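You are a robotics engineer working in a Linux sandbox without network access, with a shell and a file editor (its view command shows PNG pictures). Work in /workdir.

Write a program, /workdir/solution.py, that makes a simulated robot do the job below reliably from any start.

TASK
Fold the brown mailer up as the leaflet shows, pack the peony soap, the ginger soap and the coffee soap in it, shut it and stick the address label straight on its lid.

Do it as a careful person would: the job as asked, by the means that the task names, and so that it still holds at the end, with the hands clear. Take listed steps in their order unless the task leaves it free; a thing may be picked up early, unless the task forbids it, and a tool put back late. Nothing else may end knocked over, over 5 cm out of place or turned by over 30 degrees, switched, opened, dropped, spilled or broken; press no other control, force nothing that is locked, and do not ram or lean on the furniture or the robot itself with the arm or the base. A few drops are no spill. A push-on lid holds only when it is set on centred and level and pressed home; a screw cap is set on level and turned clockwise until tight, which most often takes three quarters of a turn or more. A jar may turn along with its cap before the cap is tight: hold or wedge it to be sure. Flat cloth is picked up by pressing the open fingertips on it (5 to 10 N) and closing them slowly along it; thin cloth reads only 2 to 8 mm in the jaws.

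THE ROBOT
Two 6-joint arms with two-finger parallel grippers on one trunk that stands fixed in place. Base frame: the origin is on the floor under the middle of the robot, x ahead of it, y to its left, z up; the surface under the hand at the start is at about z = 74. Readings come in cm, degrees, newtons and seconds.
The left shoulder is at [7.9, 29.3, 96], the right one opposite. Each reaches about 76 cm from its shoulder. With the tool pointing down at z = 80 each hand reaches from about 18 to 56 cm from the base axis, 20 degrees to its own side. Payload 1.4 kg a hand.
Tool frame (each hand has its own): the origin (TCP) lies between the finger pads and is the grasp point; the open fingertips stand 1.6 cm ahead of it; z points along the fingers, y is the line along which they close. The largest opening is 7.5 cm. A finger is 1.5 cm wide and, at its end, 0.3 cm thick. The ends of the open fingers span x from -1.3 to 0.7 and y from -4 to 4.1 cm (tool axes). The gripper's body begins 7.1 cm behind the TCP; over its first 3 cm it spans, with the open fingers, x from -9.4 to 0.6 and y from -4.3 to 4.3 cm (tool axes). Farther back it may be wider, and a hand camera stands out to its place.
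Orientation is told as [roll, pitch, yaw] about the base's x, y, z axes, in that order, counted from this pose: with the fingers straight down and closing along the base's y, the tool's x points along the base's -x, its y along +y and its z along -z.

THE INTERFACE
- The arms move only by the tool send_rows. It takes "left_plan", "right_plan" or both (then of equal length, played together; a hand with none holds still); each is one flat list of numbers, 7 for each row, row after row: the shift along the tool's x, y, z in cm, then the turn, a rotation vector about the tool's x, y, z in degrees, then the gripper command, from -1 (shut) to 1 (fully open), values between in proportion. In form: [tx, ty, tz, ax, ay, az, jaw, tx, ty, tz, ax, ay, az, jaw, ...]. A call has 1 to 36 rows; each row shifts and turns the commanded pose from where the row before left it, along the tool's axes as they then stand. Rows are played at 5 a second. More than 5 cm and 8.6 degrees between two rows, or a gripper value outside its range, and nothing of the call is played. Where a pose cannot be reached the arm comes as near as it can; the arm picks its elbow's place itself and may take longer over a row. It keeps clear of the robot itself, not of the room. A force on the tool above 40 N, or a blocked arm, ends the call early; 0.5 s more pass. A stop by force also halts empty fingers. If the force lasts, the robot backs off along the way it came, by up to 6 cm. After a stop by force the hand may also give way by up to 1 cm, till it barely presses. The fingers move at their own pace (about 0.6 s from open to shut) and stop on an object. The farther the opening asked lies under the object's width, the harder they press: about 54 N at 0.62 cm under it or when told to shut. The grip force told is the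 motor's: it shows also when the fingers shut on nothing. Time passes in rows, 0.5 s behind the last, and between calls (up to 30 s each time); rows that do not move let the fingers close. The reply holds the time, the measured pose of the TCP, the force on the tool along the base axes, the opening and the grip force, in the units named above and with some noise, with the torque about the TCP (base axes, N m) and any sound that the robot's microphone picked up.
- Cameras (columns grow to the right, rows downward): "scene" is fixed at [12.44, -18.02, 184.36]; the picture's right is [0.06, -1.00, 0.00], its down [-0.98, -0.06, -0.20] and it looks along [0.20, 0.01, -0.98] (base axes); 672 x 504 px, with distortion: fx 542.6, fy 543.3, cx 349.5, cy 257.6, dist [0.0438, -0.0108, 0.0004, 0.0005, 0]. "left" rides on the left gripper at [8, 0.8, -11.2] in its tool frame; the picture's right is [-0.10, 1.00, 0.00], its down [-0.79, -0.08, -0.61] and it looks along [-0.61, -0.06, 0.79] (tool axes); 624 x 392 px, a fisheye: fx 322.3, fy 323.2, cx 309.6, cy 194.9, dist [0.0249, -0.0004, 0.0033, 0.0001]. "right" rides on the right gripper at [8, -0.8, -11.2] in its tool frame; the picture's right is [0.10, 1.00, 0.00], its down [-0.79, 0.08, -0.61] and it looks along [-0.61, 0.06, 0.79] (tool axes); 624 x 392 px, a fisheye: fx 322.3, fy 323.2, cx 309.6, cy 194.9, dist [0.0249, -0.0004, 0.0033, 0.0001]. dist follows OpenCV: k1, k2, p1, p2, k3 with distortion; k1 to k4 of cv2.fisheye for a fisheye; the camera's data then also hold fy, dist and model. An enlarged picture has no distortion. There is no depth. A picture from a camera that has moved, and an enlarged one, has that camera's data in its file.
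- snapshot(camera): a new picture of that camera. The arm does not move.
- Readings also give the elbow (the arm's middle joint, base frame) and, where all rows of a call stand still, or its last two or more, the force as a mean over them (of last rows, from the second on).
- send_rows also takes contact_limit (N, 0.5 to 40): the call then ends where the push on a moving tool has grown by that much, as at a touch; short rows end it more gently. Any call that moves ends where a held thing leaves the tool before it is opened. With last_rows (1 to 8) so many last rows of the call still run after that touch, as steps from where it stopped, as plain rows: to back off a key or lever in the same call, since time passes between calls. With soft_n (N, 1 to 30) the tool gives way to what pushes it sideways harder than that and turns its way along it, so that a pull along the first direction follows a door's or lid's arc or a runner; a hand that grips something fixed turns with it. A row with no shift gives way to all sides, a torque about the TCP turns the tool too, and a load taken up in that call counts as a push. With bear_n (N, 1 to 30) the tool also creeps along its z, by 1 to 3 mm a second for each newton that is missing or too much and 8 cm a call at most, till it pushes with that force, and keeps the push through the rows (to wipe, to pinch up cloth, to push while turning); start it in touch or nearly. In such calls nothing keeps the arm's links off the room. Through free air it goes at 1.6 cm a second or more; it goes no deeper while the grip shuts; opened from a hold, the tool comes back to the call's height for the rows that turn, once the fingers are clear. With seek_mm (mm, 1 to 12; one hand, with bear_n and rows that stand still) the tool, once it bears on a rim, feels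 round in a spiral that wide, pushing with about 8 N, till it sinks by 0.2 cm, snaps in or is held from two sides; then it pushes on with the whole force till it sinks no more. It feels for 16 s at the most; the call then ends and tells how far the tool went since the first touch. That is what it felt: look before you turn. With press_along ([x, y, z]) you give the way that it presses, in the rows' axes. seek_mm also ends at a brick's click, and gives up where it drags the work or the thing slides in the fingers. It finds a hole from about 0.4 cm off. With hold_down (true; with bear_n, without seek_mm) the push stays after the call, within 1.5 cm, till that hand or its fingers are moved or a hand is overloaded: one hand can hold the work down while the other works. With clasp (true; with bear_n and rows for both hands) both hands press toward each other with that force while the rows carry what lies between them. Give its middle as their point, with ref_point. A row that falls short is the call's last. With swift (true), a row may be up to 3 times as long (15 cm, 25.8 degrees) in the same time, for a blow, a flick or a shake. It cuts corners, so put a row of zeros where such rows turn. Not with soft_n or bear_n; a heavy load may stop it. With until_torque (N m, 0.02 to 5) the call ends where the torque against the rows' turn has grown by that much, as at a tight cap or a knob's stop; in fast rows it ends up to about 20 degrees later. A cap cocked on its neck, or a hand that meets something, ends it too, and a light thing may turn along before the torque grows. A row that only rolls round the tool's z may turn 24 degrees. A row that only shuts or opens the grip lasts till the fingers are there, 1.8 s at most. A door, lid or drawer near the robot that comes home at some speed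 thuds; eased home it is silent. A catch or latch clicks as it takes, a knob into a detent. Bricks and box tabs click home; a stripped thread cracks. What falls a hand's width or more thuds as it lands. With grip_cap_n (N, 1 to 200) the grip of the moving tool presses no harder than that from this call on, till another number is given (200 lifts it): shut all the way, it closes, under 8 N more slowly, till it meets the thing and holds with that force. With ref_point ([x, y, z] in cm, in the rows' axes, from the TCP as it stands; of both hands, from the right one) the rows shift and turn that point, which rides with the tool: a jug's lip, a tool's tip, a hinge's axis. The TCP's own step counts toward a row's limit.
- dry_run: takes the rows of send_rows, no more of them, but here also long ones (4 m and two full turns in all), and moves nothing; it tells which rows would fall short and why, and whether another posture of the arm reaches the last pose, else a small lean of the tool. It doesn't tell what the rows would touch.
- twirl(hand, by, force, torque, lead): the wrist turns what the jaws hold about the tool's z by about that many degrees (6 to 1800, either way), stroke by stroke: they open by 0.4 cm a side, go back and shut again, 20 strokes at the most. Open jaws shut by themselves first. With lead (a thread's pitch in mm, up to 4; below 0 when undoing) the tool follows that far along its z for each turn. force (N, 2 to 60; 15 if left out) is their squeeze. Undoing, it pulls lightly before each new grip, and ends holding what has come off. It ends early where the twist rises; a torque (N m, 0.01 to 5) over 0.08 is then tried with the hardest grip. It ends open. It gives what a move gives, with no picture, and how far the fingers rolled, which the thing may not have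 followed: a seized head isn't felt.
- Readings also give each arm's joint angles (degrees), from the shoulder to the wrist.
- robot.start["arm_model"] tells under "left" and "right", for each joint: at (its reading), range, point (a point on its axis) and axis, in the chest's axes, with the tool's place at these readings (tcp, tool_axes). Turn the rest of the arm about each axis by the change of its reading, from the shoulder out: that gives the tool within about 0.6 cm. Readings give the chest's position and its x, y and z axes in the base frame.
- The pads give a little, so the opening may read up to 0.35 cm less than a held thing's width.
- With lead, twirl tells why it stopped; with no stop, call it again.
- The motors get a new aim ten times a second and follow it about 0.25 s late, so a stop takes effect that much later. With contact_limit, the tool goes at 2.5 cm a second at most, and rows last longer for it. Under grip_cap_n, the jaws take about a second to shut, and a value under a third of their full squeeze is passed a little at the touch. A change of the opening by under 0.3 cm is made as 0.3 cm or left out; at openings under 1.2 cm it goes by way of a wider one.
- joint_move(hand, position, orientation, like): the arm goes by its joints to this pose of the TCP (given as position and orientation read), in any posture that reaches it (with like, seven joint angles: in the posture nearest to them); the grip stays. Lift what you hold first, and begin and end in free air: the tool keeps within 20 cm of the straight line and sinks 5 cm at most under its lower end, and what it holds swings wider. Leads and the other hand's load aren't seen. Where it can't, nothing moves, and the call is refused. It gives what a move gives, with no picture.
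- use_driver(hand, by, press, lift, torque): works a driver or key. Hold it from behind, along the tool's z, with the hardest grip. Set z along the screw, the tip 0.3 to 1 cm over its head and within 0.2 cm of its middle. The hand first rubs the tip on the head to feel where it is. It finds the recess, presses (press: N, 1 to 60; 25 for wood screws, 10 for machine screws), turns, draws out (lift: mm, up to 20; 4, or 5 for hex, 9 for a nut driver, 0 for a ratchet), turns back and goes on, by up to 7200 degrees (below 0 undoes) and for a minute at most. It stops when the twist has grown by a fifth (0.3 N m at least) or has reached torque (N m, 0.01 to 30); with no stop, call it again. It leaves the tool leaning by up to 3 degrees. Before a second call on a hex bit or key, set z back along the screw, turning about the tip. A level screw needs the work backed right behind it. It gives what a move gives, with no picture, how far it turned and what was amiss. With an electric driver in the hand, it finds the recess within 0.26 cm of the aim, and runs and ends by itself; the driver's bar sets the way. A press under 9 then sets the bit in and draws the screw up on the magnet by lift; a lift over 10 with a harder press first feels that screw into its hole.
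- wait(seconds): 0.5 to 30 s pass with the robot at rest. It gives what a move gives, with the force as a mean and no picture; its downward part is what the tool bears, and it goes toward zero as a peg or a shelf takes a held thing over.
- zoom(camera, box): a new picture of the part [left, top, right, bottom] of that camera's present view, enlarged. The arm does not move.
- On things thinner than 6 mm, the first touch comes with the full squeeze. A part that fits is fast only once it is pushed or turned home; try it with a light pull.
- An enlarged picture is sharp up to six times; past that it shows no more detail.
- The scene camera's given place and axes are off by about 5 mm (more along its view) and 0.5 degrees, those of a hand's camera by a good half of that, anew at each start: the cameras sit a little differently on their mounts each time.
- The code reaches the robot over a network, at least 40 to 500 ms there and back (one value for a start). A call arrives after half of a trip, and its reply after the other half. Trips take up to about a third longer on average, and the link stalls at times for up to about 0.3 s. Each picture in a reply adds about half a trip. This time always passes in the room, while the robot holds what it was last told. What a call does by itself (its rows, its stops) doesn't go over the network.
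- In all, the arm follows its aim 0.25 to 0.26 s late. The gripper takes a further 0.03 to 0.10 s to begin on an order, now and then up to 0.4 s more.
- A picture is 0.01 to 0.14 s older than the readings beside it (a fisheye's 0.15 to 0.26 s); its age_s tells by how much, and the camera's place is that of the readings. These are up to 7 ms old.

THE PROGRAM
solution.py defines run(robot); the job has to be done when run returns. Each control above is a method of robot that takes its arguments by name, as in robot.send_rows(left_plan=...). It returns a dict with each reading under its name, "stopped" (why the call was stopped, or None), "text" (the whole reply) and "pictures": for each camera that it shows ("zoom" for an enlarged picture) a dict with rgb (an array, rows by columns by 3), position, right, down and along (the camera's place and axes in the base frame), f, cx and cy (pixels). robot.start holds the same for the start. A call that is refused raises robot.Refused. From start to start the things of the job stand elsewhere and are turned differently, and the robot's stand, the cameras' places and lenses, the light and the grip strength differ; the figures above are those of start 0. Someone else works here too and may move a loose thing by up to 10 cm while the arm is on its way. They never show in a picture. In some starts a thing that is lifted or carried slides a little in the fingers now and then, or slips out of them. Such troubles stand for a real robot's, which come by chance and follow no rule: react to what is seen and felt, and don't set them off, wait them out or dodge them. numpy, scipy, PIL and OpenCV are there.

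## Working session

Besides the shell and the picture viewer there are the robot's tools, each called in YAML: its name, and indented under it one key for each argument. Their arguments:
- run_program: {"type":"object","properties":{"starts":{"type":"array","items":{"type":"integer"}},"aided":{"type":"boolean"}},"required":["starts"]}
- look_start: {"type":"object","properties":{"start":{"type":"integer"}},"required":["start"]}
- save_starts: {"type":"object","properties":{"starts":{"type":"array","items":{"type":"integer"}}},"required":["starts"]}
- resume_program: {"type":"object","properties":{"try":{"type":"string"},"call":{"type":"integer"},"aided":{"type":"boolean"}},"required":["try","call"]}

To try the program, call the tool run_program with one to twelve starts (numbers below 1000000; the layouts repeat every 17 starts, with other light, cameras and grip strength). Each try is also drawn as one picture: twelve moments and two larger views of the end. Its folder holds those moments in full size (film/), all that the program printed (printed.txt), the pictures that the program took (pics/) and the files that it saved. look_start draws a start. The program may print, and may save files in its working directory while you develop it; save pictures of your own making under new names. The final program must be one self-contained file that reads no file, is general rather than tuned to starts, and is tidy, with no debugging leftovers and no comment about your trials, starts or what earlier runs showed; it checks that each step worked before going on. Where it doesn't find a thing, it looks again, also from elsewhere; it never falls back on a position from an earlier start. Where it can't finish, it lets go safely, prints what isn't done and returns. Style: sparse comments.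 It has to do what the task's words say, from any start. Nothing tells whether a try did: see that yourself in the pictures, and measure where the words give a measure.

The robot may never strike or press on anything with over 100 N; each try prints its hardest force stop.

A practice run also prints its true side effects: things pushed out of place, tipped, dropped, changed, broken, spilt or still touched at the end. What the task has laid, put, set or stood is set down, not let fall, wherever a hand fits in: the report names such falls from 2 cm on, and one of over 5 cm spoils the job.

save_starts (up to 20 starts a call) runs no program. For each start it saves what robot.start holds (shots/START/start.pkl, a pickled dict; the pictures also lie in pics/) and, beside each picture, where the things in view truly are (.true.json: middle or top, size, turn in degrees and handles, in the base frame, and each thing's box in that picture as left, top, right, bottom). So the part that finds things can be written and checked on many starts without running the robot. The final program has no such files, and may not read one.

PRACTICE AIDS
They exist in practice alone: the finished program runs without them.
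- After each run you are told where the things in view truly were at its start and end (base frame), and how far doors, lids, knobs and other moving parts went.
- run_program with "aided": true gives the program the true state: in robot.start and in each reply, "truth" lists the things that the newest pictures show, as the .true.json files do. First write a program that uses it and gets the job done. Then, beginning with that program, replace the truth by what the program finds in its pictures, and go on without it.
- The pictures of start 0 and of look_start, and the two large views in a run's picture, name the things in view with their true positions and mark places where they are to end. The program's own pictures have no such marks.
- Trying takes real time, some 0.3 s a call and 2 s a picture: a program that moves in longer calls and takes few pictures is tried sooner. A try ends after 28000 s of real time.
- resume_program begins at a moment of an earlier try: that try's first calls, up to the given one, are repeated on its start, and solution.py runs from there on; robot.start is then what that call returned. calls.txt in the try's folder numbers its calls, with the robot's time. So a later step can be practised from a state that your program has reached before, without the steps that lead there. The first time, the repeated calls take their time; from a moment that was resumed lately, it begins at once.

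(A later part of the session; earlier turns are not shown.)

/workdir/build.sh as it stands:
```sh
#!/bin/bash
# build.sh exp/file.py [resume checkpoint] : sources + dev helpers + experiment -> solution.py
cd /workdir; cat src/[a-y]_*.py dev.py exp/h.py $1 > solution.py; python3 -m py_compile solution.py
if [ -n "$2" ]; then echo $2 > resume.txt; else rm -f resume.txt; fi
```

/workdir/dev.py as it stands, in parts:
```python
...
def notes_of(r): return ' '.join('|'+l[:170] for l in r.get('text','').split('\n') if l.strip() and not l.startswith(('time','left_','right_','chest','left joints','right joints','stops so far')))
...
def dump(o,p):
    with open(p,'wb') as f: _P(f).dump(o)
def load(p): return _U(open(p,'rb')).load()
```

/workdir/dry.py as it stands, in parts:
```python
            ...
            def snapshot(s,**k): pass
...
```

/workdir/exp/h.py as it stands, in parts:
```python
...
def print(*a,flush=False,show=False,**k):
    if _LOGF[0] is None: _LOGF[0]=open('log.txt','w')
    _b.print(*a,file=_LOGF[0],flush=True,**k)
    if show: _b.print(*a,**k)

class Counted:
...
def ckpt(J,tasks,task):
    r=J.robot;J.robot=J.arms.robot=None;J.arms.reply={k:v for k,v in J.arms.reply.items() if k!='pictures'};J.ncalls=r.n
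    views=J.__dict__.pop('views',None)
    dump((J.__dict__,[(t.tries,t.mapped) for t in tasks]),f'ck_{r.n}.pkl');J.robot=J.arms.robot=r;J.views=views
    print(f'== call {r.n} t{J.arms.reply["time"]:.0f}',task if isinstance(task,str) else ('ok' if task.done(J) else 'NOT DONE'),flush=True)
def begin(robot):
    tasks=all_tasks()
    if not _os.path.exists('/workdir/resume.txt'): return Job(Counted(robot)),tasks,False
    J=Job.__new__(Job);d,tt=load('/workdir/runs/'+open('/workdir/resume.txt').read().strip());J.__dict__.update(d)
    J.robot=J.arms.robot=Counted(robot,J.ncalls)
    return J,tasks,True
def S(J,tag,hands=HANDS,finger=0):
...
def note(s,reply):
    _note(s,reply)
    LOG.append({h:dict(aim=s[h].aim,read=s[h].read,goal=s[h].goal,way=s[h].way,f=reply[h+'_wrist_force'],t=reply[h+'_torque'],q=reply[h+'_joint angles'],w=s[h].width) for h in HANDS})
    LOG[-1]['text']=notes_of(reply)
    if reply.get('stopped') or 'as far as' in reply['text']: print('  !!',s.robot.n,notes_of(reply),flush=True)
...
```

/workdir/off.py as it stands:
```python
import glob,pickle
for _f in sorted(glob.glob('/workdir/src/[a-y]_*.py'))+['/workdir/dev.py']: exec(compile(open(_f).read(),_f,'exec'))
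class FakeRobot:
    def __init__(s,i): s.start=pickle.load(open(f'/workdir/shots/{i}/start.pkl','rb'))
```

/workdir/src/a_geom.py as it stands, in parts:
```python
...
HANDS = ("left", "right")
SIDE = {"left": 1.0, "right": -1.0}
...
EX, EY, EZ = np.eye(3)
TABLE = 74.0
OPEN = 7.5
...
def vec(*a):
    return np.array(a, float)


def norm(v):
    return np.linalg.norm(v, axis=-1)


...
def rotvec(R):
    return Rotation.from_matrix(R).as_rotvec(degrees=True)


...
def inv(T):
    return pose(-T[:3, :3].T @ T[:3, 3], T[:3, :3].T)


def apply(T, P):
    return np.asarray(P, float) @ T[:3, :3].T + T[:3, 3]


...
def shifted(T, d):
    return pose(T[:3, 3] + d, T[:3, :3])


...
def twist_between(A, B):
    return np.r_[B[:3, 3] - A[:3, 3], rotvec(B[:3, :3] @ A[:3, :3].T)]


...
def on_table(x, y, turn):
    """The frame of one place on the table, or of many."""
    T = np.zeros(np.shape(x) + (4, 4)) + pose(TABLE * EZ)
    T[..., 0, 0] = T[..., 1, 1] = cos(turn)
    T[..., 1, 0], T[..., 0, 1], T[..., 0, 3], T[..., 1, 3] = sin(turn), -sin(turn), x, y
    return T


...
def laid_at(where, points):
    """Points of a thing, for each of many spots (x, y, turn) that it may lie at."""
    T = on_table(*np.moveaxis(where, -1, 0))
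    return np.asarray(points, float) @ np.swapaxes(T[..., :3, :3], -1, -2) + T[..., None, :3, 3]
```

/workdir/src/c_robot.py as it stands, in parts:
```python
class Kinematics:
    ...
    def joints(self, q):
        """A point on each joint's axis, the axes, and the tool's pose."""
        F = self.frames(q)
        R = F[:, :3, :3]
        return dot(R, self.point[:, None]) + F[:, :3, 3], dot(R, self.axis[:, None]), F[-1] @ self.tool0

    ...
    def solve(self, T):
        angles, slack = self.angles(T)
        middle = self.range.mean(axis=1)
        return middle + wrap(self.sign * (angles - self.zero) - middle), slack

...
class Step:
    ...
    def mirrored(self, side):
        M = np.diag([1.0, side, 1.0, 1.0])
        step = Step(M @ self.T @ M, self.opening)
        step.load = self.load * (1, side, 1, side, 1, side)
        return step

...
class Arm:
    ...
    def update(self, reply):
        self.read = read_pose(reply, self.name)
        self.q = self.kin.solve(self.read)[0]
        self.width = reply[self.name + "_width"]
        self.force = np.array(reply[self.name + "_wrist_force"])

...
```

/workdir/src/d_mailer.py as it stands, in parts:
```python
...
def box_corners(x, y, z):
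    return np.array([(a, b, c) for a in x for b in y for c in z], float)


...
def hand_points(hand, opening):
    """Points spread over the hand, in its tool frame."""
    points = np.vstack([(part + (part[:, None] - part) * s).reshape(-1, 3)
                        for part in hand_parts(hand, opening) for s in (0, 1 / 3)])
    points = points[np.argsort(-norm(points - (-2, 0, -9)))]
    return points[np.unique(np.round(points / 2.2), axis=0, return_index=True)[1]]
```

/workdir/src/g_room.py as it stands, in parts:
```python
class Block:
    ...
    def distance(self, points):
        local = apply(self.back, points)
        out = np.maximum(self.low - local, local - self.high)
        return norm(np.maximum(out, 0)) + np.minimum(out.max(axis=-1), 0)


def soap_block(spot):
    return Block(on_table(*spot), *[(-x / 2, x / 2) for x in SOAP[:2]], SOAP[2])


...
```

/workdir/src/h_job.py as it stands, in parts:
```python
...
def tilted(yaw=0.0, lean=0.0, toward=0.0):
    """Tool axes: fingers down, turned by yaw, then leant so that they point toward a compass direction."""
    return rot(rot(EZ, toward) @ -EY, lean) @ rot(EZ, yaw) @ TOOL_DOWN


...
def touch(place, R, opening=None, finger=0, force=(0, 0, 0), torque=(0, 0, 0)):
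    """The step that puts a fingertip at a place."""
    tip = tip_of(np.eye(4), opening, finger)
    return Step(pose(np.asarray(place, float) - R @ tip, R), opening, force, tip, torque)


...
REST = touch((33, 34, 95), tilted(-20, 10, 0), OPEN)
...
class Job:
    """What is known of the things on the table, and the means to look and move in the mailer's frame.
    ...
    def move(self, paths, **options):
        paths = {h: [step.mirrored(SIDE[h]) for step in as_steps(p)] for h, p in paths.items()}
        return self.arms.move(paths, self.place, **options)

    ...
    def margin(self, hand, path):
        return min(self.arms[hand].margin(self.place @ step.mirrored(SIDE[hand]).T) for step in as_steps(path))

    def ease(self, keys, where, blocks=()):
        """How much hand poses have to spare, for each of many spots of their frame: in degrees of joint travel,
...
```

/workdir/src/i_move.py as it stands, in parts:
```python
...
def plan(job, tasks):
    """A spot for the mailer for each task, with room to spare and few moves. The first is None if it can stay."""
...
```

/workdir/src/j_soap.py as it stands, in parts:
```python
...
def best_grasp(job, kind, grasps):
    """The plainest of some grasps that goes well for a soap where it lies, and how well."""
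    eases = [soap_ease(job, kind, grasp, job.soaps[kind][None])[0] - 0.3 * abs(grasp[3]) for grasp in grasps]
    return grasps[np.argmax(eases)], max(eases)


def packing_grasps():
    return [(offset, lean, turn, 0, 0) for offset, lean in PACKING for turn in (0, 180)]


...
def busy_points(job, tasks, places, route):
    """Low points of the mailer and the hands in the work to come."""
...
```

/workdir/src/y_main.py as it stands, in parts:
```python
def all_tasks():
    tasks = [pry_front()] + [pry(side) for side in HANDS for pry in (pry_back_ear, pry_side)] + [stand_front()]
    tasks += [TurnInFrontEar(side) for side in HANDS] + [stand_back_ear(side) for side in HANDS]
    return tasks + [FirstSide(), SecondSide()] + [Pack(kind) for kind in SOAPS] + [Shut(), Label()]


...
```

```bash
cd /workdir && ls runs/074_start1/film runs/074_start1 | head -40; sed -n 300,320p runs/074_start1/calls.txt | tr '\n' ';'; python3 - <<'E'
exec(open('/workdir/off.py').read())
L=pickle.load(open('runs/074_start1/log.pkl','rb'))
P=inv(on_table(37.5,.5,-10))
for i,l in list(enumerate(L))[-32:-14]:
    print(i,*[f"{h[0]} goal{apply(P@l[h]['goal'],(.3,0,1.6)).round(1)} d{twist_between(l[h]['aim'],l[h]['read']).round(1)} w{l[h]['w']:.1f}" for h in HANDS],l['text'][:90])
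E
```

```text
runs/074_start1:
calls.txt
ck_10.pkl
ck_103.pkl
ck_120.pkl
ck_133.pkl
ck_146.pkl
ck_160.pkl
ck_173.pkl
ck_203.pkl
ck_231.pkl
ck_248.pkl
ck_265.pkl
ck_281.pkl
ck_335.pkl
ck_49.pkl
ck_59.pkl
ck_67.pkl
ck_75.pkl
ck_95.pkl
film
film.png
log.pkl
look_022.pkl
look_028.pkl
look_031.pkl
look_037.pkl
look_040.pkl
look_043.pkl
look_046.pkl
look_049.pkl
look_052.pkl
look_059.pkl
look_061.pkl
look_067.pkl
look_069.pkl
look_075.pkl
look_087.pkl
look_095.pkl
look_097.pkl
300 590.4 s send_rows;301 591.3 s send_rows;302 598.5 s send_rows;303 602.7 s send_rows;304 604.7 s send_rows;305 606.7 s send_rows;306 609.1 s send_rows;307 612.7 s send_rows;308 614.6 s send_rows;309 616.3 s send_rows;310 617.3 s send_rows;311 618.3 s send_rows;312 619.5 s send_rows;313 624.0 s send_rows;314 627.6 s send_rows;315 630.0 s send_rows;316 631.0 s send_rows;317 631.9 s send_rows;318 634.2 s send_rows;319 636.3 s send_rows;320 637.9 s send_rows;232 l goal[ 5.8  6.3 14. ] d[-0.3 -1.6  3.7 -7.4 -0.7 -1.6] w0.6 r goal[  3.9 -10.7  13.1] d[-0.2 -0.4 -0.6 -0.6  1.2 -3.3] w0.2 
233 l goal[ 5.8  6.3 14. ] d[-0.3 -1.6  3.7 -7.4 -0.7 -1.5] w0.6 r goal[  5.4 -12.1  14. ] d[ 0.2 -0.2  0.7 -0.1 -0.7 -0. ] w3.9 
234 l goal[ 5.8  6.3 14. ] d[ 0.2 -0.4  3.1 -4.7 -1.1 -0.1] w0.6 r goal[  5. -10.  14.] d[-0.3 -0.3  0.3  0.1  0.8 -0.1] w4.7 
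235 l goal[ 5.8  6.3 14. ] d[ 0.3 -0.4  3.1 -4.9 -1.  -0. ] w0.6 r goal[ 5.1 -7.7 14. ] d[-1.2 -0.7 -0.3  0.   2.6 -0.1] w3.6 
236 l goal[ 5.8  6.3 14. ] d[ 0.4 -2.   3.9 -7.7 -2.6 -1.6] w0.6 r goal[ 5.8 -6.3 14. ] d[-0.7  0.2  0.7  1.  -0.4  1.1] w0.8 
237 l goal[ 3. 14. 19.] d[ 0.8 -0.6  1.2 -3.6 -2.8 -0.8] w5.0 r goal[ 5.8 -6.3 14. ] d[ 2.4  2.2  5.   7.4 -8.4  2.9] w0.8 
238 l goal[ 5.9 12.5 21.2] d[-0.  -0.1  0.9 -1.3 -1.3  0.2] w5.0 r goal[ 5.8 -6.3 14. ] d[ 2.4  2.2  5.   7.4 -8.4  3. ] w0.8 
239 l goal[ 5.9  0.5 20.2] d[-0.5  0.5  0.8 -0.5  0.4 -0.5] w5.0 r goal[ 5.8 -6.3 14. ] d[ 2.4  2.2  5.   7.5 -8.5  3. ] w0.8 
240 l goal[ 5.9  0.5 20.2] d[ 0.1  0.2  1.4 -1.5 -1.  -0.3] w5.0 r goal[ 5.8 -6.3 14. ] d[ 2.4  2.2  5.   7.5 -8.5  3. ] w0.8 
241 l goal[ 5.9  0.5 20.2] d[ 0.7  0.   1.5 -1.9 -2.3  0.1] w5.0 r goal[ 5.8 -6.3 14. ] d[ 2.4  2.2  5.   7.5 -8.5  3. ] w0.8 
242 l goal[ 5.9  0.5 20.2] d[ 0.6  0.1  1.4 -1.7 -2.3 -0. ] w0.2 r goal[ 5.8 -6.3 14. ] d[ 2.4  2.2  4.9  7.5 -8.5  3. ] w0.8 
243 l goal[ 4.2  0.5 18.8] d[  1.9   0.1   4.5 -12.1   1.9   4.5] w2.7 r goal[ 5.8 -6.3 14. ] d[  5.    3.2   4.3   4.8 -29.7  14.2] w1.3 
244 l goal[ 1.8  5.5 24.5] d[ 0.7 -0.4  0.1 -0.4 -0.8  0.9] w3.5 r goal[ 5.8 -6.3 14. ] d[  4.2   2.4   4.4   6.3 -15.9   4.9] w0.8 
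245 l goal[ 6.9  1.  22.4] d[ 0.7  0.3  2.5 -2.  -3.1  0.2] w3.2 r goal[ 5.8 -6.3 14. ] d[  4.2   2.4   4.4   6.3 -15.8   4.8] w0.8 
246 l goal[ 6.9  1.  22.4] d[ 1.5  0.1  3.3 -3.3 -5.2  0.6] w3.2 r goal[ 5.8 -6.3 14. ] d[  4.2   2.4   4.4   6.3 -15.8   4.8] w0.8 
247 l goal[ 6.9  1.  22.4] d[ 2.   0.   3.6 -3.9 -6.2  0.9] w3.2 r goal[ 5.8 -6.3 14. ] d[  4.2   2.4   4.4   6.3 -15.8   4.7] w0.8 
248 l goal[ 5.4  1.  20.9] d[  4.2  -0.4   4.2  -4.6 -12.7   1. ] w4.5 r goal[ 5.8 -6.3 14. ] d[-0.6  1.4 -0.2  2.5 -2.6  4.7] w0.8 
249 l goal[ 4.9  1.  19.7] d[  4.2  -2.5   6.5 -10.1 -14.3  -0.2] w5.3 r goal[ 5.8 -6.3 14. ] d[-0.7  1.4 -0.2  2.4 -2.7  5.2] w0.8 
```

```bash
cd /workdir && python3 - <<'E'
s=open('exp/h.py').read()
s=s.replace('''    print(f'== call {r.n}''','''    np.save(f'ck_{r.n}.npy',key_of(J.arms.reply))
    print(f'== call {r.n}''')
a=s.index('def begin(robot):');b=s.index('def S(J')
s=s[:a]+'''def key_of(r): return np.r_[r['time']/30,r['left_joint angles'],r['right_joint angles']]
def begin(robot):
    import glob
    tasks=all_tasks()
    if robot.start['time']<1: return Job(Counted(robot)),tasks,False
    name=min(sorted(glob.glob('/workdir/runs/*/ck_*.npy'))[::-1],key=lambda f:norm(np.load(f)-key_of(robot.start)).round(1))
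    print('resumed from',name,norm(np.load(name)-key_of(robot.start)),show=True)
    J=Job.__new__(Job);d,tt=load(name[:-3]+'pkl');J.__dict__.update(d)
    J.robot=J.arms.robot=Counted(robot,J.ncalls)
    return J,tasks,name.split('runs/')[1][:-4]
'''+s[b:]
s+='''
def snap(J,name,*cams):
    for c in cams or ('scene','left','right'):
        cv2.imwrite(f'{name}_{c}.png',J.robot.snapshot(camera=c)['pictures'][c]['rgb'][...,::-1])
'''
open('exp/h.py','w').write(s)
exec(open('/workdir/off.py').read())
for f in glob.glob('runs/074*/ck_*.pkl'):
    r=load(f)[0]['arms'].reply;np.save(f[:-3]+'npy',np.r_[r['time']/30,r['left_joint angles'],r['right_joint angles']])
L=pickle.load(open('runs/074_start1/log.pkl','rb'))
P=inv(on_table(37.5,.5,-10))
for i,l in enumerate(L):
    if 'force on' in l['text'] or 'as far' in l['text']:
        for j in (i-2,i-1,i,i+1):
            l=L[j];print(j,*[f"{h[0]} goal{apply(l[h]['goal'],(.3,0,1.6)).round(1)} d{twist_between(l[h]['aim'],l[h]['read']).round(1)} f{l[h]['f']} w{l[h]['w']:.1f}" for h in HANDS],l['text'][:30])
        print()
E
cat > exp/e40.py <<'E'
def run(robot):
    job=Job(Counted(robot));A=job.arms
    def probe(hand,R,opening,y,z,name):
        # smallest tip x the robot allows
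        T0=touch((42,y,z+TABLE),R,opening).T;rows=[]
        last=A[hand].aim
        seq=[shifted(T0,8*EZ),T0]+[shifted(T0,-k*0.75*EX) for k in range(1,33)]
        for T in seq:
            c=inv(last)@T;rows+=[*map(float,c[:3,3]),*map(float,rotvec(c[:3,:3])),2*opening/OPEN-1];last=T
        t=job.robot.dry_run(**{hand+'_plan':rows})['text']
        m=re.search(r'row (\d+)[^\n]{0,80}',t)
        if not m: print(name,'free');return
        T=seq[int(m.group(1))-1];P=apply(T,hand_points(hand,opening));k=P[:,0].argmin()
        j=A[hand].kin.joints(A[hand].kin.solve(T)[0])[0]
        print(name,hand,'tip',apply(T,(.3,0,1.6)).round(1),'min',P[k].round(1),'wrist',j[3:].round(1).tolist(),'margin %.0f'%A[hand].kin.margin(T),m.group(0)[:70])
        OUT.append((hand,T,opening,m.group(0)))
    for hand in HANDS:
        s=SIDE[hand]
        for y in (0,12,24,36) if hand=='left' else (12,):
            for z in (1,8):
                for yaw,lean,tw in ((0,4,0),(0,15,0),(0,30,0),(0,46,0),(45,15,45),(-45,15,-45),(-90,20,-90),(90,15,90),(-135,15,-135)):
                    probe(hand,tilted(s*yaw,lean,s*tw),3,s*y,z,f'y{y} z{z} yaw{yaw} lean{lean}')
    pickle.dump(OUT,open('probe.pkl','wb'))
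    A.move({h:REST.mirrored(SIDE[h]) for h in HANDS},rest=3)
    for k in range(2):
        r=A.reply;print('before',r['time'],r['left_position'],r['left_orientation'],r['right_position'],r['left_joint angles'])
        r=job.robot.joint_move(hand='left',position=r['left_position'],orientation=r['left_orientation'],like=r['left_joint angles'])
        print('after',r['time'],r['left_position'],r['left_orientation'],r['right_position'],r['left_joint angles'],notes_of(r));A.note(r)
OUT=[]
E
./build.sh exp/e40.py
```

```text
141 l goal[40.7 11.9 76. ] d[ 2.6 -2.1  3.2 -4.1 -7.1  0.1] f[-1.2, 0.0, 1.8] w1.2 r goal[43.  -9.3 78. ] d[  5.9   2.8   4.1   5.2 -13.5  -0.9] f[-0.5, -0.6, 2.5] w0.2 |stopped in row 4 (left hand):
142 l goal[40.7 11.9 76. ] d[ 2.4 -2.   3.  -3.9 -6.5 -0.3] f[0.4, -1.8, 7.8] w1.2 r goal[43.  -9.3 78. ] d[  7.1   3.5   5.4   6.  -17.   -0.7] f[-3.2, 1.9, 20.0] w0.2 
143 l goal[40.7 11.9 75.7] d[  9.5  -7.3   6.7 -15.6 -21.6   1.4] f[-1.4, -2.9, 26.2] w1.0 r goal[43.  -9.3 78. ] d[  7.1   3.5   5.4   6.2 -16.8  -0.2] f[-2.7, 0.7, 21.9] w0.2 |left hand out of reach, appro
144 l goal[40.7 11.9 75.7] d[ 0.9 -1.2  1.1 -2.6 -2.6 -1.2] f[-1.2, -0.4, 6.0] w1.4 r goal[43.  -9.3 78. ] d[  7.1   3.5   5.4   6.2 -16.7  -0.2] f[-3.9, 1.3, 21.2] w0.2 

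144 l goal[40.7 11.9 75.7] d[ 0.9 -1.2  1.1 -2.6 -2.6 -1.2] f[-1.2, -0.4, 6.0] w1.4 r goal[43.  -9.3 78. ] d[  7.1   3.5   5.4   6.2 -16.7  -0.2] f[-3.9, 1.3, 21.2] w0.2 
145 l goal[40.7 11.9 75.7] d[-0.5 -0.2 -0.4 -0.2  0.8 -1.5] f[-0.5, -2.3, 1.0] w1.4 r goal[43.  -9.3 78. ] d[  7.1   3.5   5.4   6.2 -16.7  -0.2] f[-3.7, 0.0, 20.5] w0.2 
146 l goal[40.7 11.9 75.7] d[-0.4 -0.2 -0.3 -0.3  0.7 -1.4] f[0.3, -0.6, 0.2] w1.4 r goal[42.5 -9.7 77.8] d[-1.5 -0.7 -2.3 -0.9  3.4 -0.4] f[-0.7, -0.1, 0.5] w3.2 |stopped in row 2 (right hand)
147 l goal[40.7 11.9 75.7] d[ 1.8 -1.5  2.  -4.2 -3.8  0.4] f[2.4, 1.5, 6.4] w1.4 r goal[ 39.4 -11.3  74.5] d[ 0. -0.  0.  0.  0.  0.] f[-0.1, 0.8, 1.2] w3.2 

175 l goal[52.4 23.4 76.8] d[-0.5 -0.3 -1.5  0.2  2.6  0. ] f[5.9, -1.1, -3.4] w6.8 r goal[ 31.3 -15.9  86. ] d[-0.4 -0.1 -0.8 -0.5  0.8 -0.3] f[-0.6, 0.9, -3.4] w7.5 
176 l goal[52.4 23.4 76.8] d[-0.5 -0.4 -1.6  0.2  2.6 -0.1] f[7.8, -1.5, -1.7] w6.8 r goal[ 31.3 -15.9  86. ] d[-0.3 -0.1 -0.8 -0.5  0.8 -0.3] f[-0.8, 1.4, -4.4] w7.5 
177 l goal[52.4 23.4 74.6] d[ 0.1 -0.5  0.7  0.   0.4 -0.2] f[-0.9, 1.0, 2.5] w6.8 r goal[ 31.3 -15.9  86. ] d[-0.3 -0.1 -0.8 -0.6  0.7 -0.3] f[0.2, -0.1, -0.5] w7.5 |stopped in row 3 (left hand):
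178 l goal[51.8 23.3 74.2] d[ 0. -0.  0.  0.  0.  0.] f[-0.2, -0.3, 1.3] w6.8 r goal[ 31.3 -15.9  86. ] d[ 0.9  0.3  0.7  1.4 -1.9  0.3] f[1.3, -2.1, 1.8] w7.5 

209 l goal[38.  -5.3 77.9] d[-0.1  0.7 -1.6  2.1  1.9 -0. ] f[4.7, -4.7, -4.1] w4.5 r goal[ 31.5 -15.6  86. ] d[-0.2 -0.   0.1  0.6 -0.3  0.4] f[-0.6, -1.5, 0.0] w7.5 
210 l goal[38.  -5.3 77.9] d[-0.2  0.7 -1.5  2.1  1.8 -0.1] f[5.9, -5.3, -2.2] w4.5 r goal[ 31.5 -15.6  86. ] d[-0.2 -0.   0.1  0.6 -0.3  0.4] f[-1.9, -1.9, 0.0] w7.5 
211 l goal[38.  -5.3 76.9] d[ 0.3 -0.1  1.4 -0.6 -0.2 -0.1] f[0.0, 1.2, 3.0] w4.5 r goal[ 31.5 -15.6  86. ] d[-0.2 -0.   0.1  0.6 -0.3  0.4] f[-2.0, -1.4, -1.1] w7.5 |left hand out of reach, appro
212 l goal[38.  -5.3 83.9] d[ 0.1  0.2 -0.8 -0.3  0.   0. ] f[0.8, 1.7, -3.8] w5.4 r goal[ 31.5 -15.6  86. ] d[-0.2 -0.   0.1  0.6 -0.3  0.4] f[-1.3, -1.6, -0.8] w7.5 
```

run_program:
  starts: [0]
  aided: true

```text
start 0: the program ran to its end; ended at 25 s after 93 calls; force stops 0; side effects: none; picture: runs/075_start0/film.png
truly, at the start (base frame, cm): brown mailer middle [45.0, -3.6, 74.1], turned -120.0 degrees; peony soap middle [26.4, 17.3, 75.0], turned 1.0 degrees; brown mailer inside top [45.4, -3.8, 74.3], turned -120.0 degrees; ginger soap middle [38.5, 25.2, 75.0], turned -83.0 degrees; coffee soap middle [50.2, 24.1, 75.0], turned 161.0 degrees; address label middle [28.6, -42.6, 81.6], turned -104.0 degrees; brown mailer left front ear middle [43.8, 12.4, 74.1], turned to -0.0 degrees (shut 90.0, open 0.0); brown mailer right front ear middle [30.5, -10.3, 74.1], turned to -0.0 degrees (shut 90.0, open 0.0); brown mailer right wall top middle [35.9, -19.1, 74.1], turned to 0.0 degrees (shut 90.0, open 0.0); brown mailer right outer wall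 middle [37.8, -15.9, 74.1], turned to -0.0 degrees (shut 90.0, open 0.0); brown mailer front wall middle [37.0, 1.1, 74.1], turned to 0.0 degrees (shut 90.0, open 0.0); brown mailer right inner wall middle [34.0, -22.3, 74.1], turned to 0.0 degrees (shut 90.0, open 0.0); brown mailer left outer wall middle [52.3, 8.7, 74.1], turned to -0.0 degrees (shut 90.0, open 0.0); brown mailer left wall top middle [54.1, 11.9, 74.1], turned to 0.0 degrees (shut 90.0, open 0.0); brown mailer left inner wall middle [56.0, 15.1, 74.1], turned to 0.0 degrees (shut 90.0, open 0.0); brown mailer right back ear middle [46.3, -19.6, 74.1], turned to 0.0 degrees (shut 90.0, open 0.0)
truly, at the end (base frame, cm): brown mailer middle [45.0, -3.6, 74.1], turned -120.0 degrees; peony soap middle [26.4, 17.3, 75.0], turned 1.0 degrees; brown mailer inside top [45.4, -3.8, 74.3], turned -120.0 degrees; ginger soap middle [38.5, 25.2, 75.0], turned -83.0 degrees; coffee soap middle [50.2, 24.1, 75.0], turned 161.0 degrees; address label middle [28.6, -42.6, 81.6], turned -104.0 degrees; label feeder middle [33.7, -43.9, 77.7], turned -104.0 degrees; brown mailer right inner wall middle [34.0, -22.3, 74.1], turned to 0.0 degrees (shut 90.0, open 0.0); brown mailer right wall top middle [35.9, -19.1, 74.1], turned to 0.0 degrees (shut 90.0, open 0.0); brown mailer right outer wall middle [37.8, -15.9, 74.1], turned to -0.0 degrees (shut 90.0, open 0.0); brown mailer right back ear middle [46.3, -19.6, 74.1], turned to 0.0 degrees (shut 90.0, open 0.0); foot bung middle [29.0, -55.5, 75.7], turned -90.0 degrees; foot bung middle [38.5, -55.5, 75.7], turned -90.0 degrees; brown mailer right front ear middle [30.5, -10.3, 74.1], turned to -0.0 degrees (shut 90.0, open 0.0); brown mailer right lid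 wing middle [54.7, -23.5, 74.1], turned to 0.0 degrees (shut 90.0, open 0.0); brown mailer left front ear middle [43.8, 12.4, 74.1], turned to -0.0 degrees (shut 90.0, open 0.0)
truly, parts that move: brown mailer left front ear turns from 90 (shut) to 0 (open) degrees: -0 at the start, -0 to -0 on the way, -0 at the end; brown mailer right front ear turns from 90 (shut) to 0 (open) degrees: -0 at the start, -0 to -0 on the way, -0 at the end; brown mailer right wall top turns from 90 (shut) to 0 (open) degrees: 0 at the start, 0 to 0 on the way, 0 at the end; brown mailer right outer wall turns from 90 (shut) to 0 (open) degrees: -0 at the start, -0 to -0 on the way, -0 at the end; brown mailer front wall turns from 90 (shut) to 0 (open) degrees: 0 at the start, 0 to 0 on the way, 0 at the end; brown mailer right inner wall turns from 90 (shut) to 0 (open) degrees: 0 at the start, 0 to 0 on the way, 0 at the end; brown mailer left outer wall turns from 90 (shut) to 0 (open) degrees: -0 at the start, -0 to -0 on the way, -0 at the end; brown mailer left wall top turns from 90 (shut) to 0 (open) degrees: 0 at the start, 0 to 0 on the way, 0 at the end
```

```bash
cd /workdir && sed -e 's/wrist \[.*\]\] //' -e 's/  */ /g' runs/075_start0/log.txt | awk 'NR<=18 || (NR>36 && NR<=54) || NR>72' | cut -c1-175; tail -4 runs/075_start0/log.txt
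```

```text
y0 z1 yaw0 lean4 free
y0 z1 yaw0 lean15 left tip [28.5 0. 75. ] min [13.3 -1.4 88.6] margin 62 row 20, 21, 22, 23, 24, 25, 26, 27, 28, 29, 30, 31, 32, 33, 34 (row 20
y0 z1 yaw0 lean30 left tip [42. 0. 83.] min [23.8 -1.4 92.2] margin 57 row 1, 16, 17, 18, 19, 20, 21, 22, 23, 24, 25, 26, 27, 28, 29, 30, 31,
y0 z1 yaw0 lean46 left tip [42. 0. 83.] min [21.9 -1.4 86.8] margin 55 row 1, 15, 16, 17, 18, 19, 20, 21, 22, 23, 24, 25, 26, 27, 28, 29, 30,
y0 z1 yaw45 lean15 left tip [26.2 0. 75. ] min [13.3 -8.7 88.6] margin 16 row 23, 24, 25, 26, 27, 28, 29, 30, 31, 32, 33, 34 (row 23: the arm wo
y0 z1 yaw-45 lean15 left tip [24.8 0. 75. ] min [13. 9.8 88.6] margin 57 row 25, 26, 27, 28, 29, 30, 31, 32, 33, 34 (row 25: the arm would meet
y0 z1 yaw-90 lean20 left tip [22.5 0. 75. ] min [18.2 -2. 88.2] margin 49 row 28, 29, 30, 31, 32, 33, 34 (row 28: the arm would meet the robot's
y0 z1 yaw90 lean15 left tip [42. 0. 83.] min [37.7 6.3 96.8] margin -13 row 1, 2, 3, 4, 5, 6, 7, 8, 9, 10, 11, 12, 13, 14, 15, 16, 17, 18, 19,
y0 z1 yaw-135 lean15 left tip [25.5 0. 75. ] min [17.4 -2. 85.9] margin 40 row 24, 25, 26, 27, 28, 29, 30, 31, 32, 33, 34 (row 24: the arm would 
y0 z8 yaw0 lean4 left tip [31.5 0. 82. ] min [19.1 -1.4 98.3] margin 36 row 16, 17, 18, 19, 20, 21, 22, 23, 24, 25, 26, 27, 28, 29, 30, 31, 32
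y0 z8 yaw0 lean15 left tip [36. 0. 82.] min [20.8 -1.4 95.6] margin 44 row 10, 11, 12, 13, 14, 15, 16, 17, 18, 19, 20, 21, 22, 23, 24, 25, 26
y0 z8 yaw0 lean30 left tip [42. 0. 82.] min [23.8 -1.4 91.2] margin 59 row 2, 3, 4, 5, 6, 7, 8, 9, 10, 11, 12, 13, 14, 15, 16, 17, 18, 19, 20
y0 z8 yaw0 lean46 left tip [42. 0. 82.] min [21.9 -1.4 85.8] margin 55 row 2, 3, 4, 5, 6, 7, 8, 9, 10, 11, 12, 13, 14, 15, 16, 17, 18, 19, 20
y0 z8 yaw45 lean15 left tip [35.2 0. 82. ] min [22.3 -8.7 95.6] margin 27 row 11, 12, 13, 14, 15, 16, 17, 18, 19, 20, 21, 22, 23, 24, 25, 26, 27
y0 z8 yaw-45 lean15 left tip [36. 0. 82.] min [24.2 9.8 95.6] margin 49 row 10, 11, 12, 13, 14, 15, 16, 17, 18, 19, 20, 21, 22, 23, 24, 25, 26
y0 z8 yaw-90 lean20 left tip [21. 0. 82.] min [16.7 -2. 95.2] margin 52 row 30, 31, 32, 33, 34 (row 30: the arm would meet the robot's body; s
y0 z8 yaw90 lean15 left tip [42. 0. 90.] min [ 37.7 6.3 103.8] margin -13 row 1, 2, 3, 4, 5, 6, 7, 8, 9, 10, 11, 12, 13, 14, 15, 16, 17, 18, 19,
y0 z8 yaw-135 lean15 left tip [34.5 0. 82. ] min [26.4 -2. 92.9] margin 29 row 12, 13, 14, 15, 16, 17, 18, 19, 20, 21, 22, 23, 24, 25, 26, 27, 28
y24 z1 yaw0 lean4 left tip [20.3 24. 75. ] min [ 7.9 22.6 91.3] margin 19 row 31, 32, 33, 34 (row 31: the arm would meet the robot's body; short
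y24 z1 yaw0 lean15 left tip [28.5 24. 75. ] min [13.3 22.6 88.6] margin 27 row 20, 21, 22, 23, 24, 25, 26, 27, 28, 29, 30, 31, 32, 33, 34 (row 20
y24 z1 yaw0 lean30 left tip [31.5 24. 75. ] min [13.3 22.6 84.2] margin 18 row 16, 17, 18, 19, 20, 21, 22, 23, 24, 25, 26, 27, 28, 29, 30, 31, 32
y24 z1 yaw0 lean46 left tip [32.2 24. 75. ] min [12.2 22.6 78.8] margin 4 row 15, 16, 17, 18, 19, 20, 21, 22, 23, 24, 25, 26, 27, 28, 29, 30, 31
y24 z1 yaw45 lean15 left tip [26.2 24. 75. ] min [13.3 15.3 88.6] margin 24 row 23, 24, 25, 26, 27, 28, 29, 30, 31, 32, 33, 34 (row 23: the arm wo
y24 z1 yaw-45 lean15 left tip [24.8 24. 75. ] min [13. 33.8 88.6] margin 19 row 25, 26, 27, 28, 29, 30, 31, 32, 33, 34 (row 25: the arm would meet
y24 z1 yaw-90 lean20 left tip [21.8 24. 75. ] min [17.4 22. 88.2] margin 14 row 29, 30, 31, 32, 33, 34 (row 29: the arm would meet the robot's bod
y24 z1 yaw90 lean15 left tip [21.8 24. 75. ] min [17.4 27.1 87.9] margin 6 row 29, 30, 31, 32, 33, 34 (row 29: the arm would meet the robot's bod
y24 z1 yaw-135 lean15 left tip [42. 24. 83.] min [33.9 22. 93.9] margin -9 row 1, 2, 3, 4, 5, 6, 7, 8, 9, 10, 11, 12, 13, 14, 15, 16, 17, 18, 19,
y24 z8 yaw0 lean4 left tip [21. 24. 82.] min [ 8.6 22.6 98.3] margin 28 row 30, 31, 32, 33, 34 (row 30: the arm would meet the robot's body; s
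y24 z8 yaw0 lean15 left tip [22.5 24. 82. ] min [ 7.3 22.6 95.6] margin 22 row 28, 29, 30, 31, 32, 33, 34 (row 28: the arm would meet the robot's
y24 z8 yaw0 lean30 left tip [24.8 24. 82. ] min [ 6.5 22.6 91.2] margin 13 row 25, 26, 27, 28, 29, 30, 31, 32, 33, 34 (row 25: the arm would meet
y24 z8 yaw0 lean46 left tip [32.2 24. 82. ] min [12.2 22.6 85.8] margin 10 row 15, 16, 17, 18, 19, 20, 21, 22, 23, 24, 25, 26, 27, 28, 29, 30, 31
y24 z8 yaw45 lean15 left tip [20.2 24. 82. ] min [ 7.3 15.3 95.6] margin 21 row 31, 32, 33, 34 (row 31: the arm would meet the robot's body; short
y24 z8 yaw-45 lean15 left tip [20.2 24. 82. ] min [ 8.5 33.8 95.6] margin 19 row 31, 32, 33, 34 (row 31: the arm would meet the robot's body; short
y24 z8 yaw-90 lean20 left tip [21. 24. 82.] min [16.7 22. 95.2] margin 21 row 30, 31, 32, 33, 34 (row 30: the arm would meet the robot's body; s
y24 z8 yaw90 lean15 left tip [21. 24. 82.] min [16.7 27.1 94.9] margin 5 row 30, 31, 32, 33, 34 (row 30: the arm would meet the robot's body; s
y24 z8 yaw-135 lean15 left tip [42. 24. 90.] min [ 33.9 22. 100.9] margin -9 row 1, 2, 3, 4, 5, 6, 7, 8, 9, 10, 11, 12, 13, 14, 15, 16, 17, 18, 19,
y12 z1 yaw0 lean4 free
y12 z1 yaw0 lean15 right tip [ 28.5 -12. 75. ] min [ 13.3 -15. 88.6] margin 41 row 20, 21, 22, 23, 24, 25, 26, 27, 28, 29, 30, 31, 32, 33, 34 (row 20
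y12 z1 yaw0 lean30 right tip [ 31.5 -12. 75. ] min [ 13.3 -15. 84.2] margin 33 row 16, 17, 18, 19, 20, 21, 22, 23, 24, 25, 26, 27, 28, 29, 30, 31, 32
y12 z1 yaw0 lean46 right tip [ 32.2 -12. 75. ] min [ 12.2 -15. 78.8] margin 22 row 15, 16, 17, 18, 19, 20, 21, 22, 23, 24, 25, 26, 27, 28, 29, 30, 31
y12 z1 yaw45 lean15 right tip [ 26.2 -12. 75. ] min [13.3 -3.3 88.6] margin 31 row 23, 24, 25, 26, 27, 28, 29, 30, 31, 32, 33, 34 (row 23: the arm wo
y12 z1 yaw-45 lean15 right tip [ 24.8 -12. 75. ] min [ 13. -21.8 88.6] margin 33 row 25, 26, 27, 28, 29, 30, 31, 32, 33, 34 (row 25: the arm would meet
y12 z1 yaw-90 lean20 right tip [ 22.5 -12. 75. ] min [ 18.2 -10. 88.2] margin 27 row 28, 29, 30, 31, 32, 33, 34 (row 28: the arm would meet the robot's
y12 z1 yaw90 lean15 right tip [ 39.8 -12. 75. ] min [ 35.4 -18.3 88.8] margin -1 row 5, 6, 7, 8, 9, 10, 11, 12, 13, 14, 15, 16, 17, 18, 19, 20, 21, 22,
y12 z1 yaw-135 lean15 right tip [ 25.5 -12. 75. ] min [ 17.4 -10. 85.9] margin 25 row 24, 25, 26, 27, 28, 29, 30, 31, 32, 33, 34 (row 24: the arm would 
y12 z8 yaw0 lean4 free
y12 z8 yaw0 lean15 free
y12 z8 yaw0 lean30 right tip [ 18.8 -12. 82. ] min [ 0.5 -15. 91.2] margin 26 row 33, 34 (row 33: the arm would meet the robot's body; short by 0.4 
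y12 z8 yaw0 lean46 right tip [ 32.2 -12. 82. ] min [ 12.2 -15. 85.8] margin 26 row 15, 16, 17, 18, 19, 20, 21, 22, 23, 24, 25, 26, 27, 28, 29, 30, 31
y12 z8 yaw45 lean15 right tip [ 20.2 -12. 82. ] min [ 7.3 -3.3 95.6] margin 21 row 31, 32, 33, 34 (row 31: the arm would meet the robot's body; short
y12 z8 yaw-45 lean15 right tip [ 20.2 -12. 82. ] min [ 8.5 -21.8 95.6] margin 33 row 31, 32, 33, 34 (row 31: the arm would meet the robot's body; short
y12 z8 yaw-90 lean20 right tip [ 21. -12. 82.] min [ 16.7 -10. 95.2] margin 31 row 30, 31, 32, 33, 34 (row 30: the arm would meet the robot's body; s
y12 z8 yaw90 lean15 right tip [ 39.8 -12. 82. ] min [ 35.4 -18.3 95.8] margin -1 row 5, 6, 7, 8, 9, 10, 11, 12, 13, 14, 15, 16, 17, 18, 19, 20, 21, 22,
y12 z8 yaw-135 lean15 right tip [ 21. -12. 82.] min [ 12.9 -10. 92.9] margin 33 row 30, 31, 32, 33, 34 (row 30: the arm would meet the robot's body; s
before 22.9 [32.96, 33.99, 96.63] [3.4, -9.7, -20.1] [32.96, -33.89, 96.59] [-5.2, -0.7, 0.0, 107.5, 62.9, 88.9, -25.0]
after 23.8 [32.96, 33.98, 96.63] [3.4, -9.7, -20.2] [32.96, -33.89, 96.58] [-5.1, -0.7, 0.0, 107.5, 63.0, 89.0, -25.0] 
before 23.8 [32.96, 33.98, 96.63] [3.4, -9.7, -20.2] [32.96, -33.89, 96.58] [-5.1, -0.7, 0.0, 107.5, 63.0, 89.0, -25.0]
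after 24.7 [32.96, 33.98, 96.63] [3.4, -9.6, -20.2] [32.95, -33.9, 96.58] [-5.1, -0.7, 0.0, 107.5, 63.0, 89.0, -25.0] 
before 22.9 [32.96, 33.99, 96.63] [3.4, -9.7, -20.1] [32.96, -33.89, 96.59] [-5.2, -0.7, 0.0, 107.5, 62.9, 88.9, -25.0]
after 23.8 [32.96, 33.98, 96.63] [3.4, -9.7, -20.2] [32.96, -33.89, 96.58] [-5.1, -0.7, 0.0, 107.5, 63.0, 89.0, -25.0] 
before 23.8 [32.96, 33.98, 96.63] [3.4, -9.7, -20.2] [32.96, -33.89, 96.58] [-5.1, -0.7, 0.0, 107.5, 63.0, 89.0, -25.0]
after 24.7 [32.96, 33.98, 96.63] [3.4, -9.6, -20.2] [32.95, -33.9, 96.58] [-5.1, -0.7, 0.0, 107.5, 63.0, 89.0, -25.0] 
```

```bash
cd /workdir && python3 - <<'E'
exec(open('/workdir/off.py').read())
J=load('runs/074_start1/ck_231.pkl')[0];A=J['arms']
for run in ('074_start1','074_start10'):
  L=pickle.load(open(f'runs/{run}/log.pkl','rb'))
  for i,l in enumerate(L):
    for h in HANDS:
        d=twist_between(l[h]['aim'],l[h]['read'])
        if norm(d[:3])>10.5 and (i==0 or norm(l[h]['aim'][:3,3]-L[i-1][h]['aim'][:3,3])>1):
            P=apply(l[h]['aim'],hand_points(h,1));q=A[h].kin.solve(l[h]['aim'])[0]
            print(run,i,h,l[h]['aim'][:3,3].round(1),P[P[:,0].argmin()].round(1),P[P[:,2].argmin()].round(1),q.round(),A[h].kin.joints(q)[0][3].round(1),l['text'][:30])
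print(A['left'].kin.range, A['left'].kin.wrist_in_tool,A['left'].kin.length)
O=pickle.load(open('runs/075_start0/probe.pkl','rb'))
for h,T,o,t in O:
    if 'body' in t and abs(T[1,3])>5 and apply(T,hand_points(h,o))[:,0].min()>14:
        q=A[h].kin.solve(T)[0];print(h,T[:3,3].round(1),T[:3,2].round(2),A[h].kin.joints(q)[0][2:5].round(1).tolist(),q.round())
E
```

```text
074_start1 79 left [31.  15.3 70.8] [25.6  8.1 82.1] [31.9 15.6 69.2] [ 34.  33. 137.  -2.  84. -55.] [27.9 15.2 95.1] 
074_start1 143 left [29.3 18.4 70.3] [12.2 15.4 78.9] [29.4 19.5 68.8] [ 38.  33. 144. -11. 115.  30.] [24.7 15.6 94. ] |left hand out of reach, appro
074_start1 168 right [ 29.5 -16.7  70.1] [ 12.2 -14.6  79. ] [ 29.7 -16.5  68.2] [ 41.  36. 137.  -1. 120.  45.] [ 25.7 -12.6  93.7] |heard: click, click
074_start1 260 left [25.5  8.3 76.8] [20.9  4.4 87.8] [26.2  8.  75.1] [ 40.  18. 140.   6.  64. -55.] [ 25.1  14.1 100.5] 
074_start10 176 left [30.6 22.  68.9] [14.6 22.3 79.9] [30.6 22.9 67.3] [ 22.  35. 145. -17.  99.  10.] [27.3 21.4 93.1] 
074_start10 178 left [30.2 22.2 68.8] [14.4 22.4 80. ] [30.2 23.1 67.2] [ 22.  35. 145. -17.  99.  10.] [27.3 21.4 93. ] 
074_start10 180 left [29.8 22.3 68.7] [14.2 22.5 80.1] [29.8 23.2 67. ] [ 22.  35. 146. -16.  99.  10.] [27.2 21.4 92.9] |heard: click, click
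074_start10 200 right [31.2 -9.7 70.3] [13.1 -8.4 77.5] [31.6 -9.4 68.5] [ 51.  42. 123.   8. 126.  52.] [25.9 -5.3 93.4] |stopped in row 8 (right hand)
074_start10 201 right [ 30.1 -10.8  69.6] [12.4 -9.5 77.7] [ 30.4 -10.6  67.7] [ 51.  43. 124.   9. 125.  51.] [25.7 -5.6 92.7] 
074_start10 203 right [ 29.9 -11.   69.4] [12.2 -9.7 77.7] [ 30.1 -10.9  67.6] [ 51.  43. 124.  10. 125.  51.] [25.7 -5.6 92.6] |stopped in row 11 (right hand
074_start10 206 right [ 29.6 -11.2  69.2] [12.  -9.6 77.5] [ 29.8 -11.1  67.4] [ 51.  44. 124.  10. 125.  52.] [25.6 -5.7 92.4] 
074_start10 208 right [ 29.3 -11.5  69.1] [11.8 -9.8 77.6] [ 29.6 -11.3  67.2] [ 51.  44. 124.  10. 124.  52.] [25.6 -5.7 92.2] |heard: click, click
[[-148.  173.]
 [ -88.  118.]
 [   2.  175.]
 [ -88.   88.]
 [   2.  178.]
 [-118.  118.]] [ -4.4    0.   -16.63] [26.4  25.22  7.4 ]
left [22.5 12.3 76.6] [ 0.   -0.34 -0.94] [[11.2, 24.9, 121.9], [21.2, 15.1, 100.9], [25.2, 11.1, 94.7]] [ 44.  11. 149.   6.  76. -44.]
left [21.  12.3 83.6] [ 0.   -0.34 -0.94] [[5.6, 30.4, 122.3], [19.7, 15.2, 107.9], [23.6, 11.0, 101.8]] [ 47.  -6. 144.  27.  77. -41.]
left [21.8 24.3 76.6] [ 0.   -0.34 -0.94] [[8.0, 29.5, 122.4], [21.1, 26.0, 101.1], [25.6, 24.8, 94.1]] [ 15.   0. 161.  13.  71. -74.]
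left [21.8 23.9 76.6] [ 0.    0.26 -0.97] [[9.6, 28.6, 122.3], [22.4, 23.6, 101.2], [25.4, 22.4, 93.4]] [ 21.   4. 157.  25. 104. 112.]
left [21.  24.3 83.6] [ 0.   -0.34 -0.94] [[-0.7, 31.8, 120.8], [20.3, 26.0, 108.1], [24.8, 24.8, 101.1]] [ 16. -20. 154.  40.  71. -74.]
left [21.  23.9 83.6] [ 0.    0.26 -0.97] [[1.9, 31.7, 121.6], [21.7, 23.5, 108.2], [24.6, 22.3, 100.4]] [ 22. -14. 150.  50. 104. 113.]
left [21.8 36.3 76.6] [ 0.   -0.34 -0.94] [[10.5, 32.2, 122.2], [22.8, 38.3, 101.0], [25.2, 39.6, 93.1]] [ -26.    7.  154.   28.   72. -118.]
left [21.8 35.9 76.6] [ 0.    0.26 -0.97] [[8.3, 30.8, 122.4], [21.1, 35.6, 101.2], [25.4, 37.2, 94.2]] [-20.   1. 160.  14. 104.  69.]
left [21.  36.3 83.6] [ 0.   -0.34 -0.94] [[3.4, 28.7, 121.9], [22.1, 38.4, 108.0], [24.5, 39.6, 100.1]] [ -28.  -11.  148.   52.   72. -119.]
left [21.  35.9 83.6] [ 0.    0.26 -0.97] [[0.1, 27.7, 121.1], [20.3, 35.6, 108.2], [24.7, 37.2, 101.2]] [-21. -18. 153.  40. 104.  68.]
right [ 22.5 -12.3  76.6] [ 0.    0.34 -0.94] [[11.2, -24.9, 121.9], [21.2, -15.1, 100.9], [25.2, -11.1, 94.7]] [ 44.  11. 148.   6.  76. -44.]
right [ 21.  -12.3  83.6] [ 0.    0.34 -0.94] [[5.6, -30.4, 122.3], [19.7, -15.2, 107.9], [23.6, -11.0, 101.8]] [ 47.  -6. 144.  27.  77. -41.]
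```

```bash
cd /workdir && cat > /tmp/d1.py <<'E'
exec(open('/workdir/off.py').read())
def S(*a,**k): pass
def getjob(p):
    J=Job.__new__(Job);J.__dict__.update(load(p)[0]);return J
J=getjob('runs/074_start10/ck_19.pkl');tasks=all_tasks()
places,mv=plan(J,tasks);print(places.tolist())
J.track.place=on_table(40.1,5.9,-13.1);J.soaps={'peony':vec(32.3,32.5,44),'ginger':vec(59.7,25.8,54),'coffee':vec(55.5,34.6,0)}
places,mv=plan(J,tasks);print(places.round(1).tolist(),mv)
im=np.full((700,900,3),255,np.uint8);px=lambda P:np.int32(np.c_[(50-P[:,1])*10,(80-P[:,0])*10])
for t,p in zip(tasks,places):
    b=busy_points(J,[t],[p],places[:1])
    print(t.trouble,t.ease(J,p[None]).max().round(),{k:round(soap_block(s).distance(b).min(),1) for k,s in J.soaps.items()})
    for u in px(b): cv2.circle(im,tuple(u),1,(0,0,200),-1)
for k,s in J.soaps.items():
    cv2.polylines(im,[px(laid_at(s,box_corners((-3.8,3.8),(-2.3,2.3),(0,))[[0,1,3,2]]))],1,(0,120,0),2);print(k,best_grasp(J,k,packing_grasps()))
cv2.polylines(im,[px(np.array([[80,J.room.left],[J.room.front,J.room.left],[J.room.front,-40]]))],0,(0,0,0))
i,j=np.nonzero(J.room.open<0)
for u in px(np.c_[i,j-70]): cv2.circle(im,tuple(u),2,(200,0,0),-1)
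cv2.imwrite('/tmp/a.png',im)
E
python3 /tmp/d1.py
```

```text
[[40.5, 8.0, -10.0], [40.5, 8.0, -10.0], [40.5, 8.0, -10.0], [40.5, 8.0, -10.0], [40.5, 8.0, -10.0], [40.5, 8.0, -10.0], [40.5, 8.0, -10.0], [40.5, 8.0, -10.0], [40.5, 8.0, -10.0], [40.5, 8.0, -10.0], [40.5, 8.0, -10.0], [40.5, 8.0, -10.0], [39.0, 2.0, 0.0], [39.0, 2.0, 0.0], [39.0, 2.0, 0.0], [39.0, 2.0, 0.0], [39.0, 2.0, 0.0]]
[[40.1, 5.9, -13.1], [40.1, 5.9, -13.1], [40.1, 5.9, -13.1], [40.1, 5.9, -13.1], [40.1, 5.9, -13.1], [40.1, 5.9, -13.1], [40.1, 5.9, -13.1], [37.5, 8.0, 0.0], [37.5, 8.0, 0.0], [37.5, 8.0, 0.0], [37.5, 8.0, 0.0], [37.5, 8.0, 0.0], [37.5, 8.0, 0.0], [37.5, 8.0, 0.0], [37.5, 8.0, 0.0], [37.5, 8.0, 0.0], [37.5, 8.0, 0.0]] False
the front flap would not lift 14.0 {'peony': np.float64(4.6), 'ginger': np.float64(4.7), 'coffee': np.float64(3.5)}
the left back ear flap would not lift 14.0 {'peony': np.float64(4.6), 'ginger': np.float64(4.0), 'coffee': np.float64(3.5)}
the left inner flap would not lift 14.0 {'peony': np.float64(4.6), 'ginger': np.float64(4.7), 'coffee': np.float64(3.5)}
the right back ear flap would not lift 14.0 {'peony': np.float64(4.6), 'ginger': np.float64(4.7), 'coffee': np.float64(3.5)}
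the right inner flap would not lift 14.0 {'peony': np.float64(4.6), 'ginger': np.float64(4.7), 'coffee': np.float64(3.5)}
the front would not stand up 14.0 {'peony': np.float64(4.6), 'ginger': np.float64(4.7), 'coffee': np.float64(3.5)}
the left front ear would not stay in 14.0 {'peony': np.float64(4.6), 'ginger': np.float64(4.7), 'coffee': np.float64(3.5)}
the right front ear would not stay in 9.0 {'peony': np.float64(-2.0), 'ginger': np.float64(-1.3), 'coffee': np.float64(3.5)}
the left back ear would not stand up 14.0 {'peony': np.float64(-2.0), 'ginger': np.float64(-1.3), 'coffee': np.float64(3.5)}
the right back ear would not stand up 14.0 {'peony': np.float64(-2.0), 'ginger': np.float64(-1.3), 'coffee': np.float64(3.5)}
the left side did not lock 14.0 {'peony': np.float64(-2.0), 'ginger': np.float64(-1.3), 'coffee': np.float64(3.5)}
the right side did not lock 14.0 {'peony': np.float64(4.8), 'ginger': np.float64(4.8), 'coffee': np.float64(3.5)}
the peony soap is not packed 14.0 {'peony': np.float64(4.8), 'ginger': np.float64(4.8), 'coffee': np.float64(3.5)}
the ginger soap is not packed 14.0 {'peony': np.float64(4.8), 'ginger': np.float64(4.8), 'coffee': np.float64(3.5)}
the coffee soap is not packed 14.0 {'peony': np.float64(4.8), 'ginger': np.float64(4.8), 'coffee': np.float64(3.5)}
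the lid is not shut 7.0 {'peony': np.float64(4.8), 'ginger': np.float64(4.8), 'coffee': np.float64(3.5)}
the label is not on the lid 14.0 {'peony': np.float64(4.8), 'ginger': np.float64(4.8), 'coffee': np.float64(3.5)}
peony ((-1.8, 17, 0, 0, 0), np.float64(13.895023505553397))
ginger ((0, 30, 0, 0, 0), np.float64(14.0))
coffee ((0, 30, 0, 0, 0), np.float64(14.0))
```

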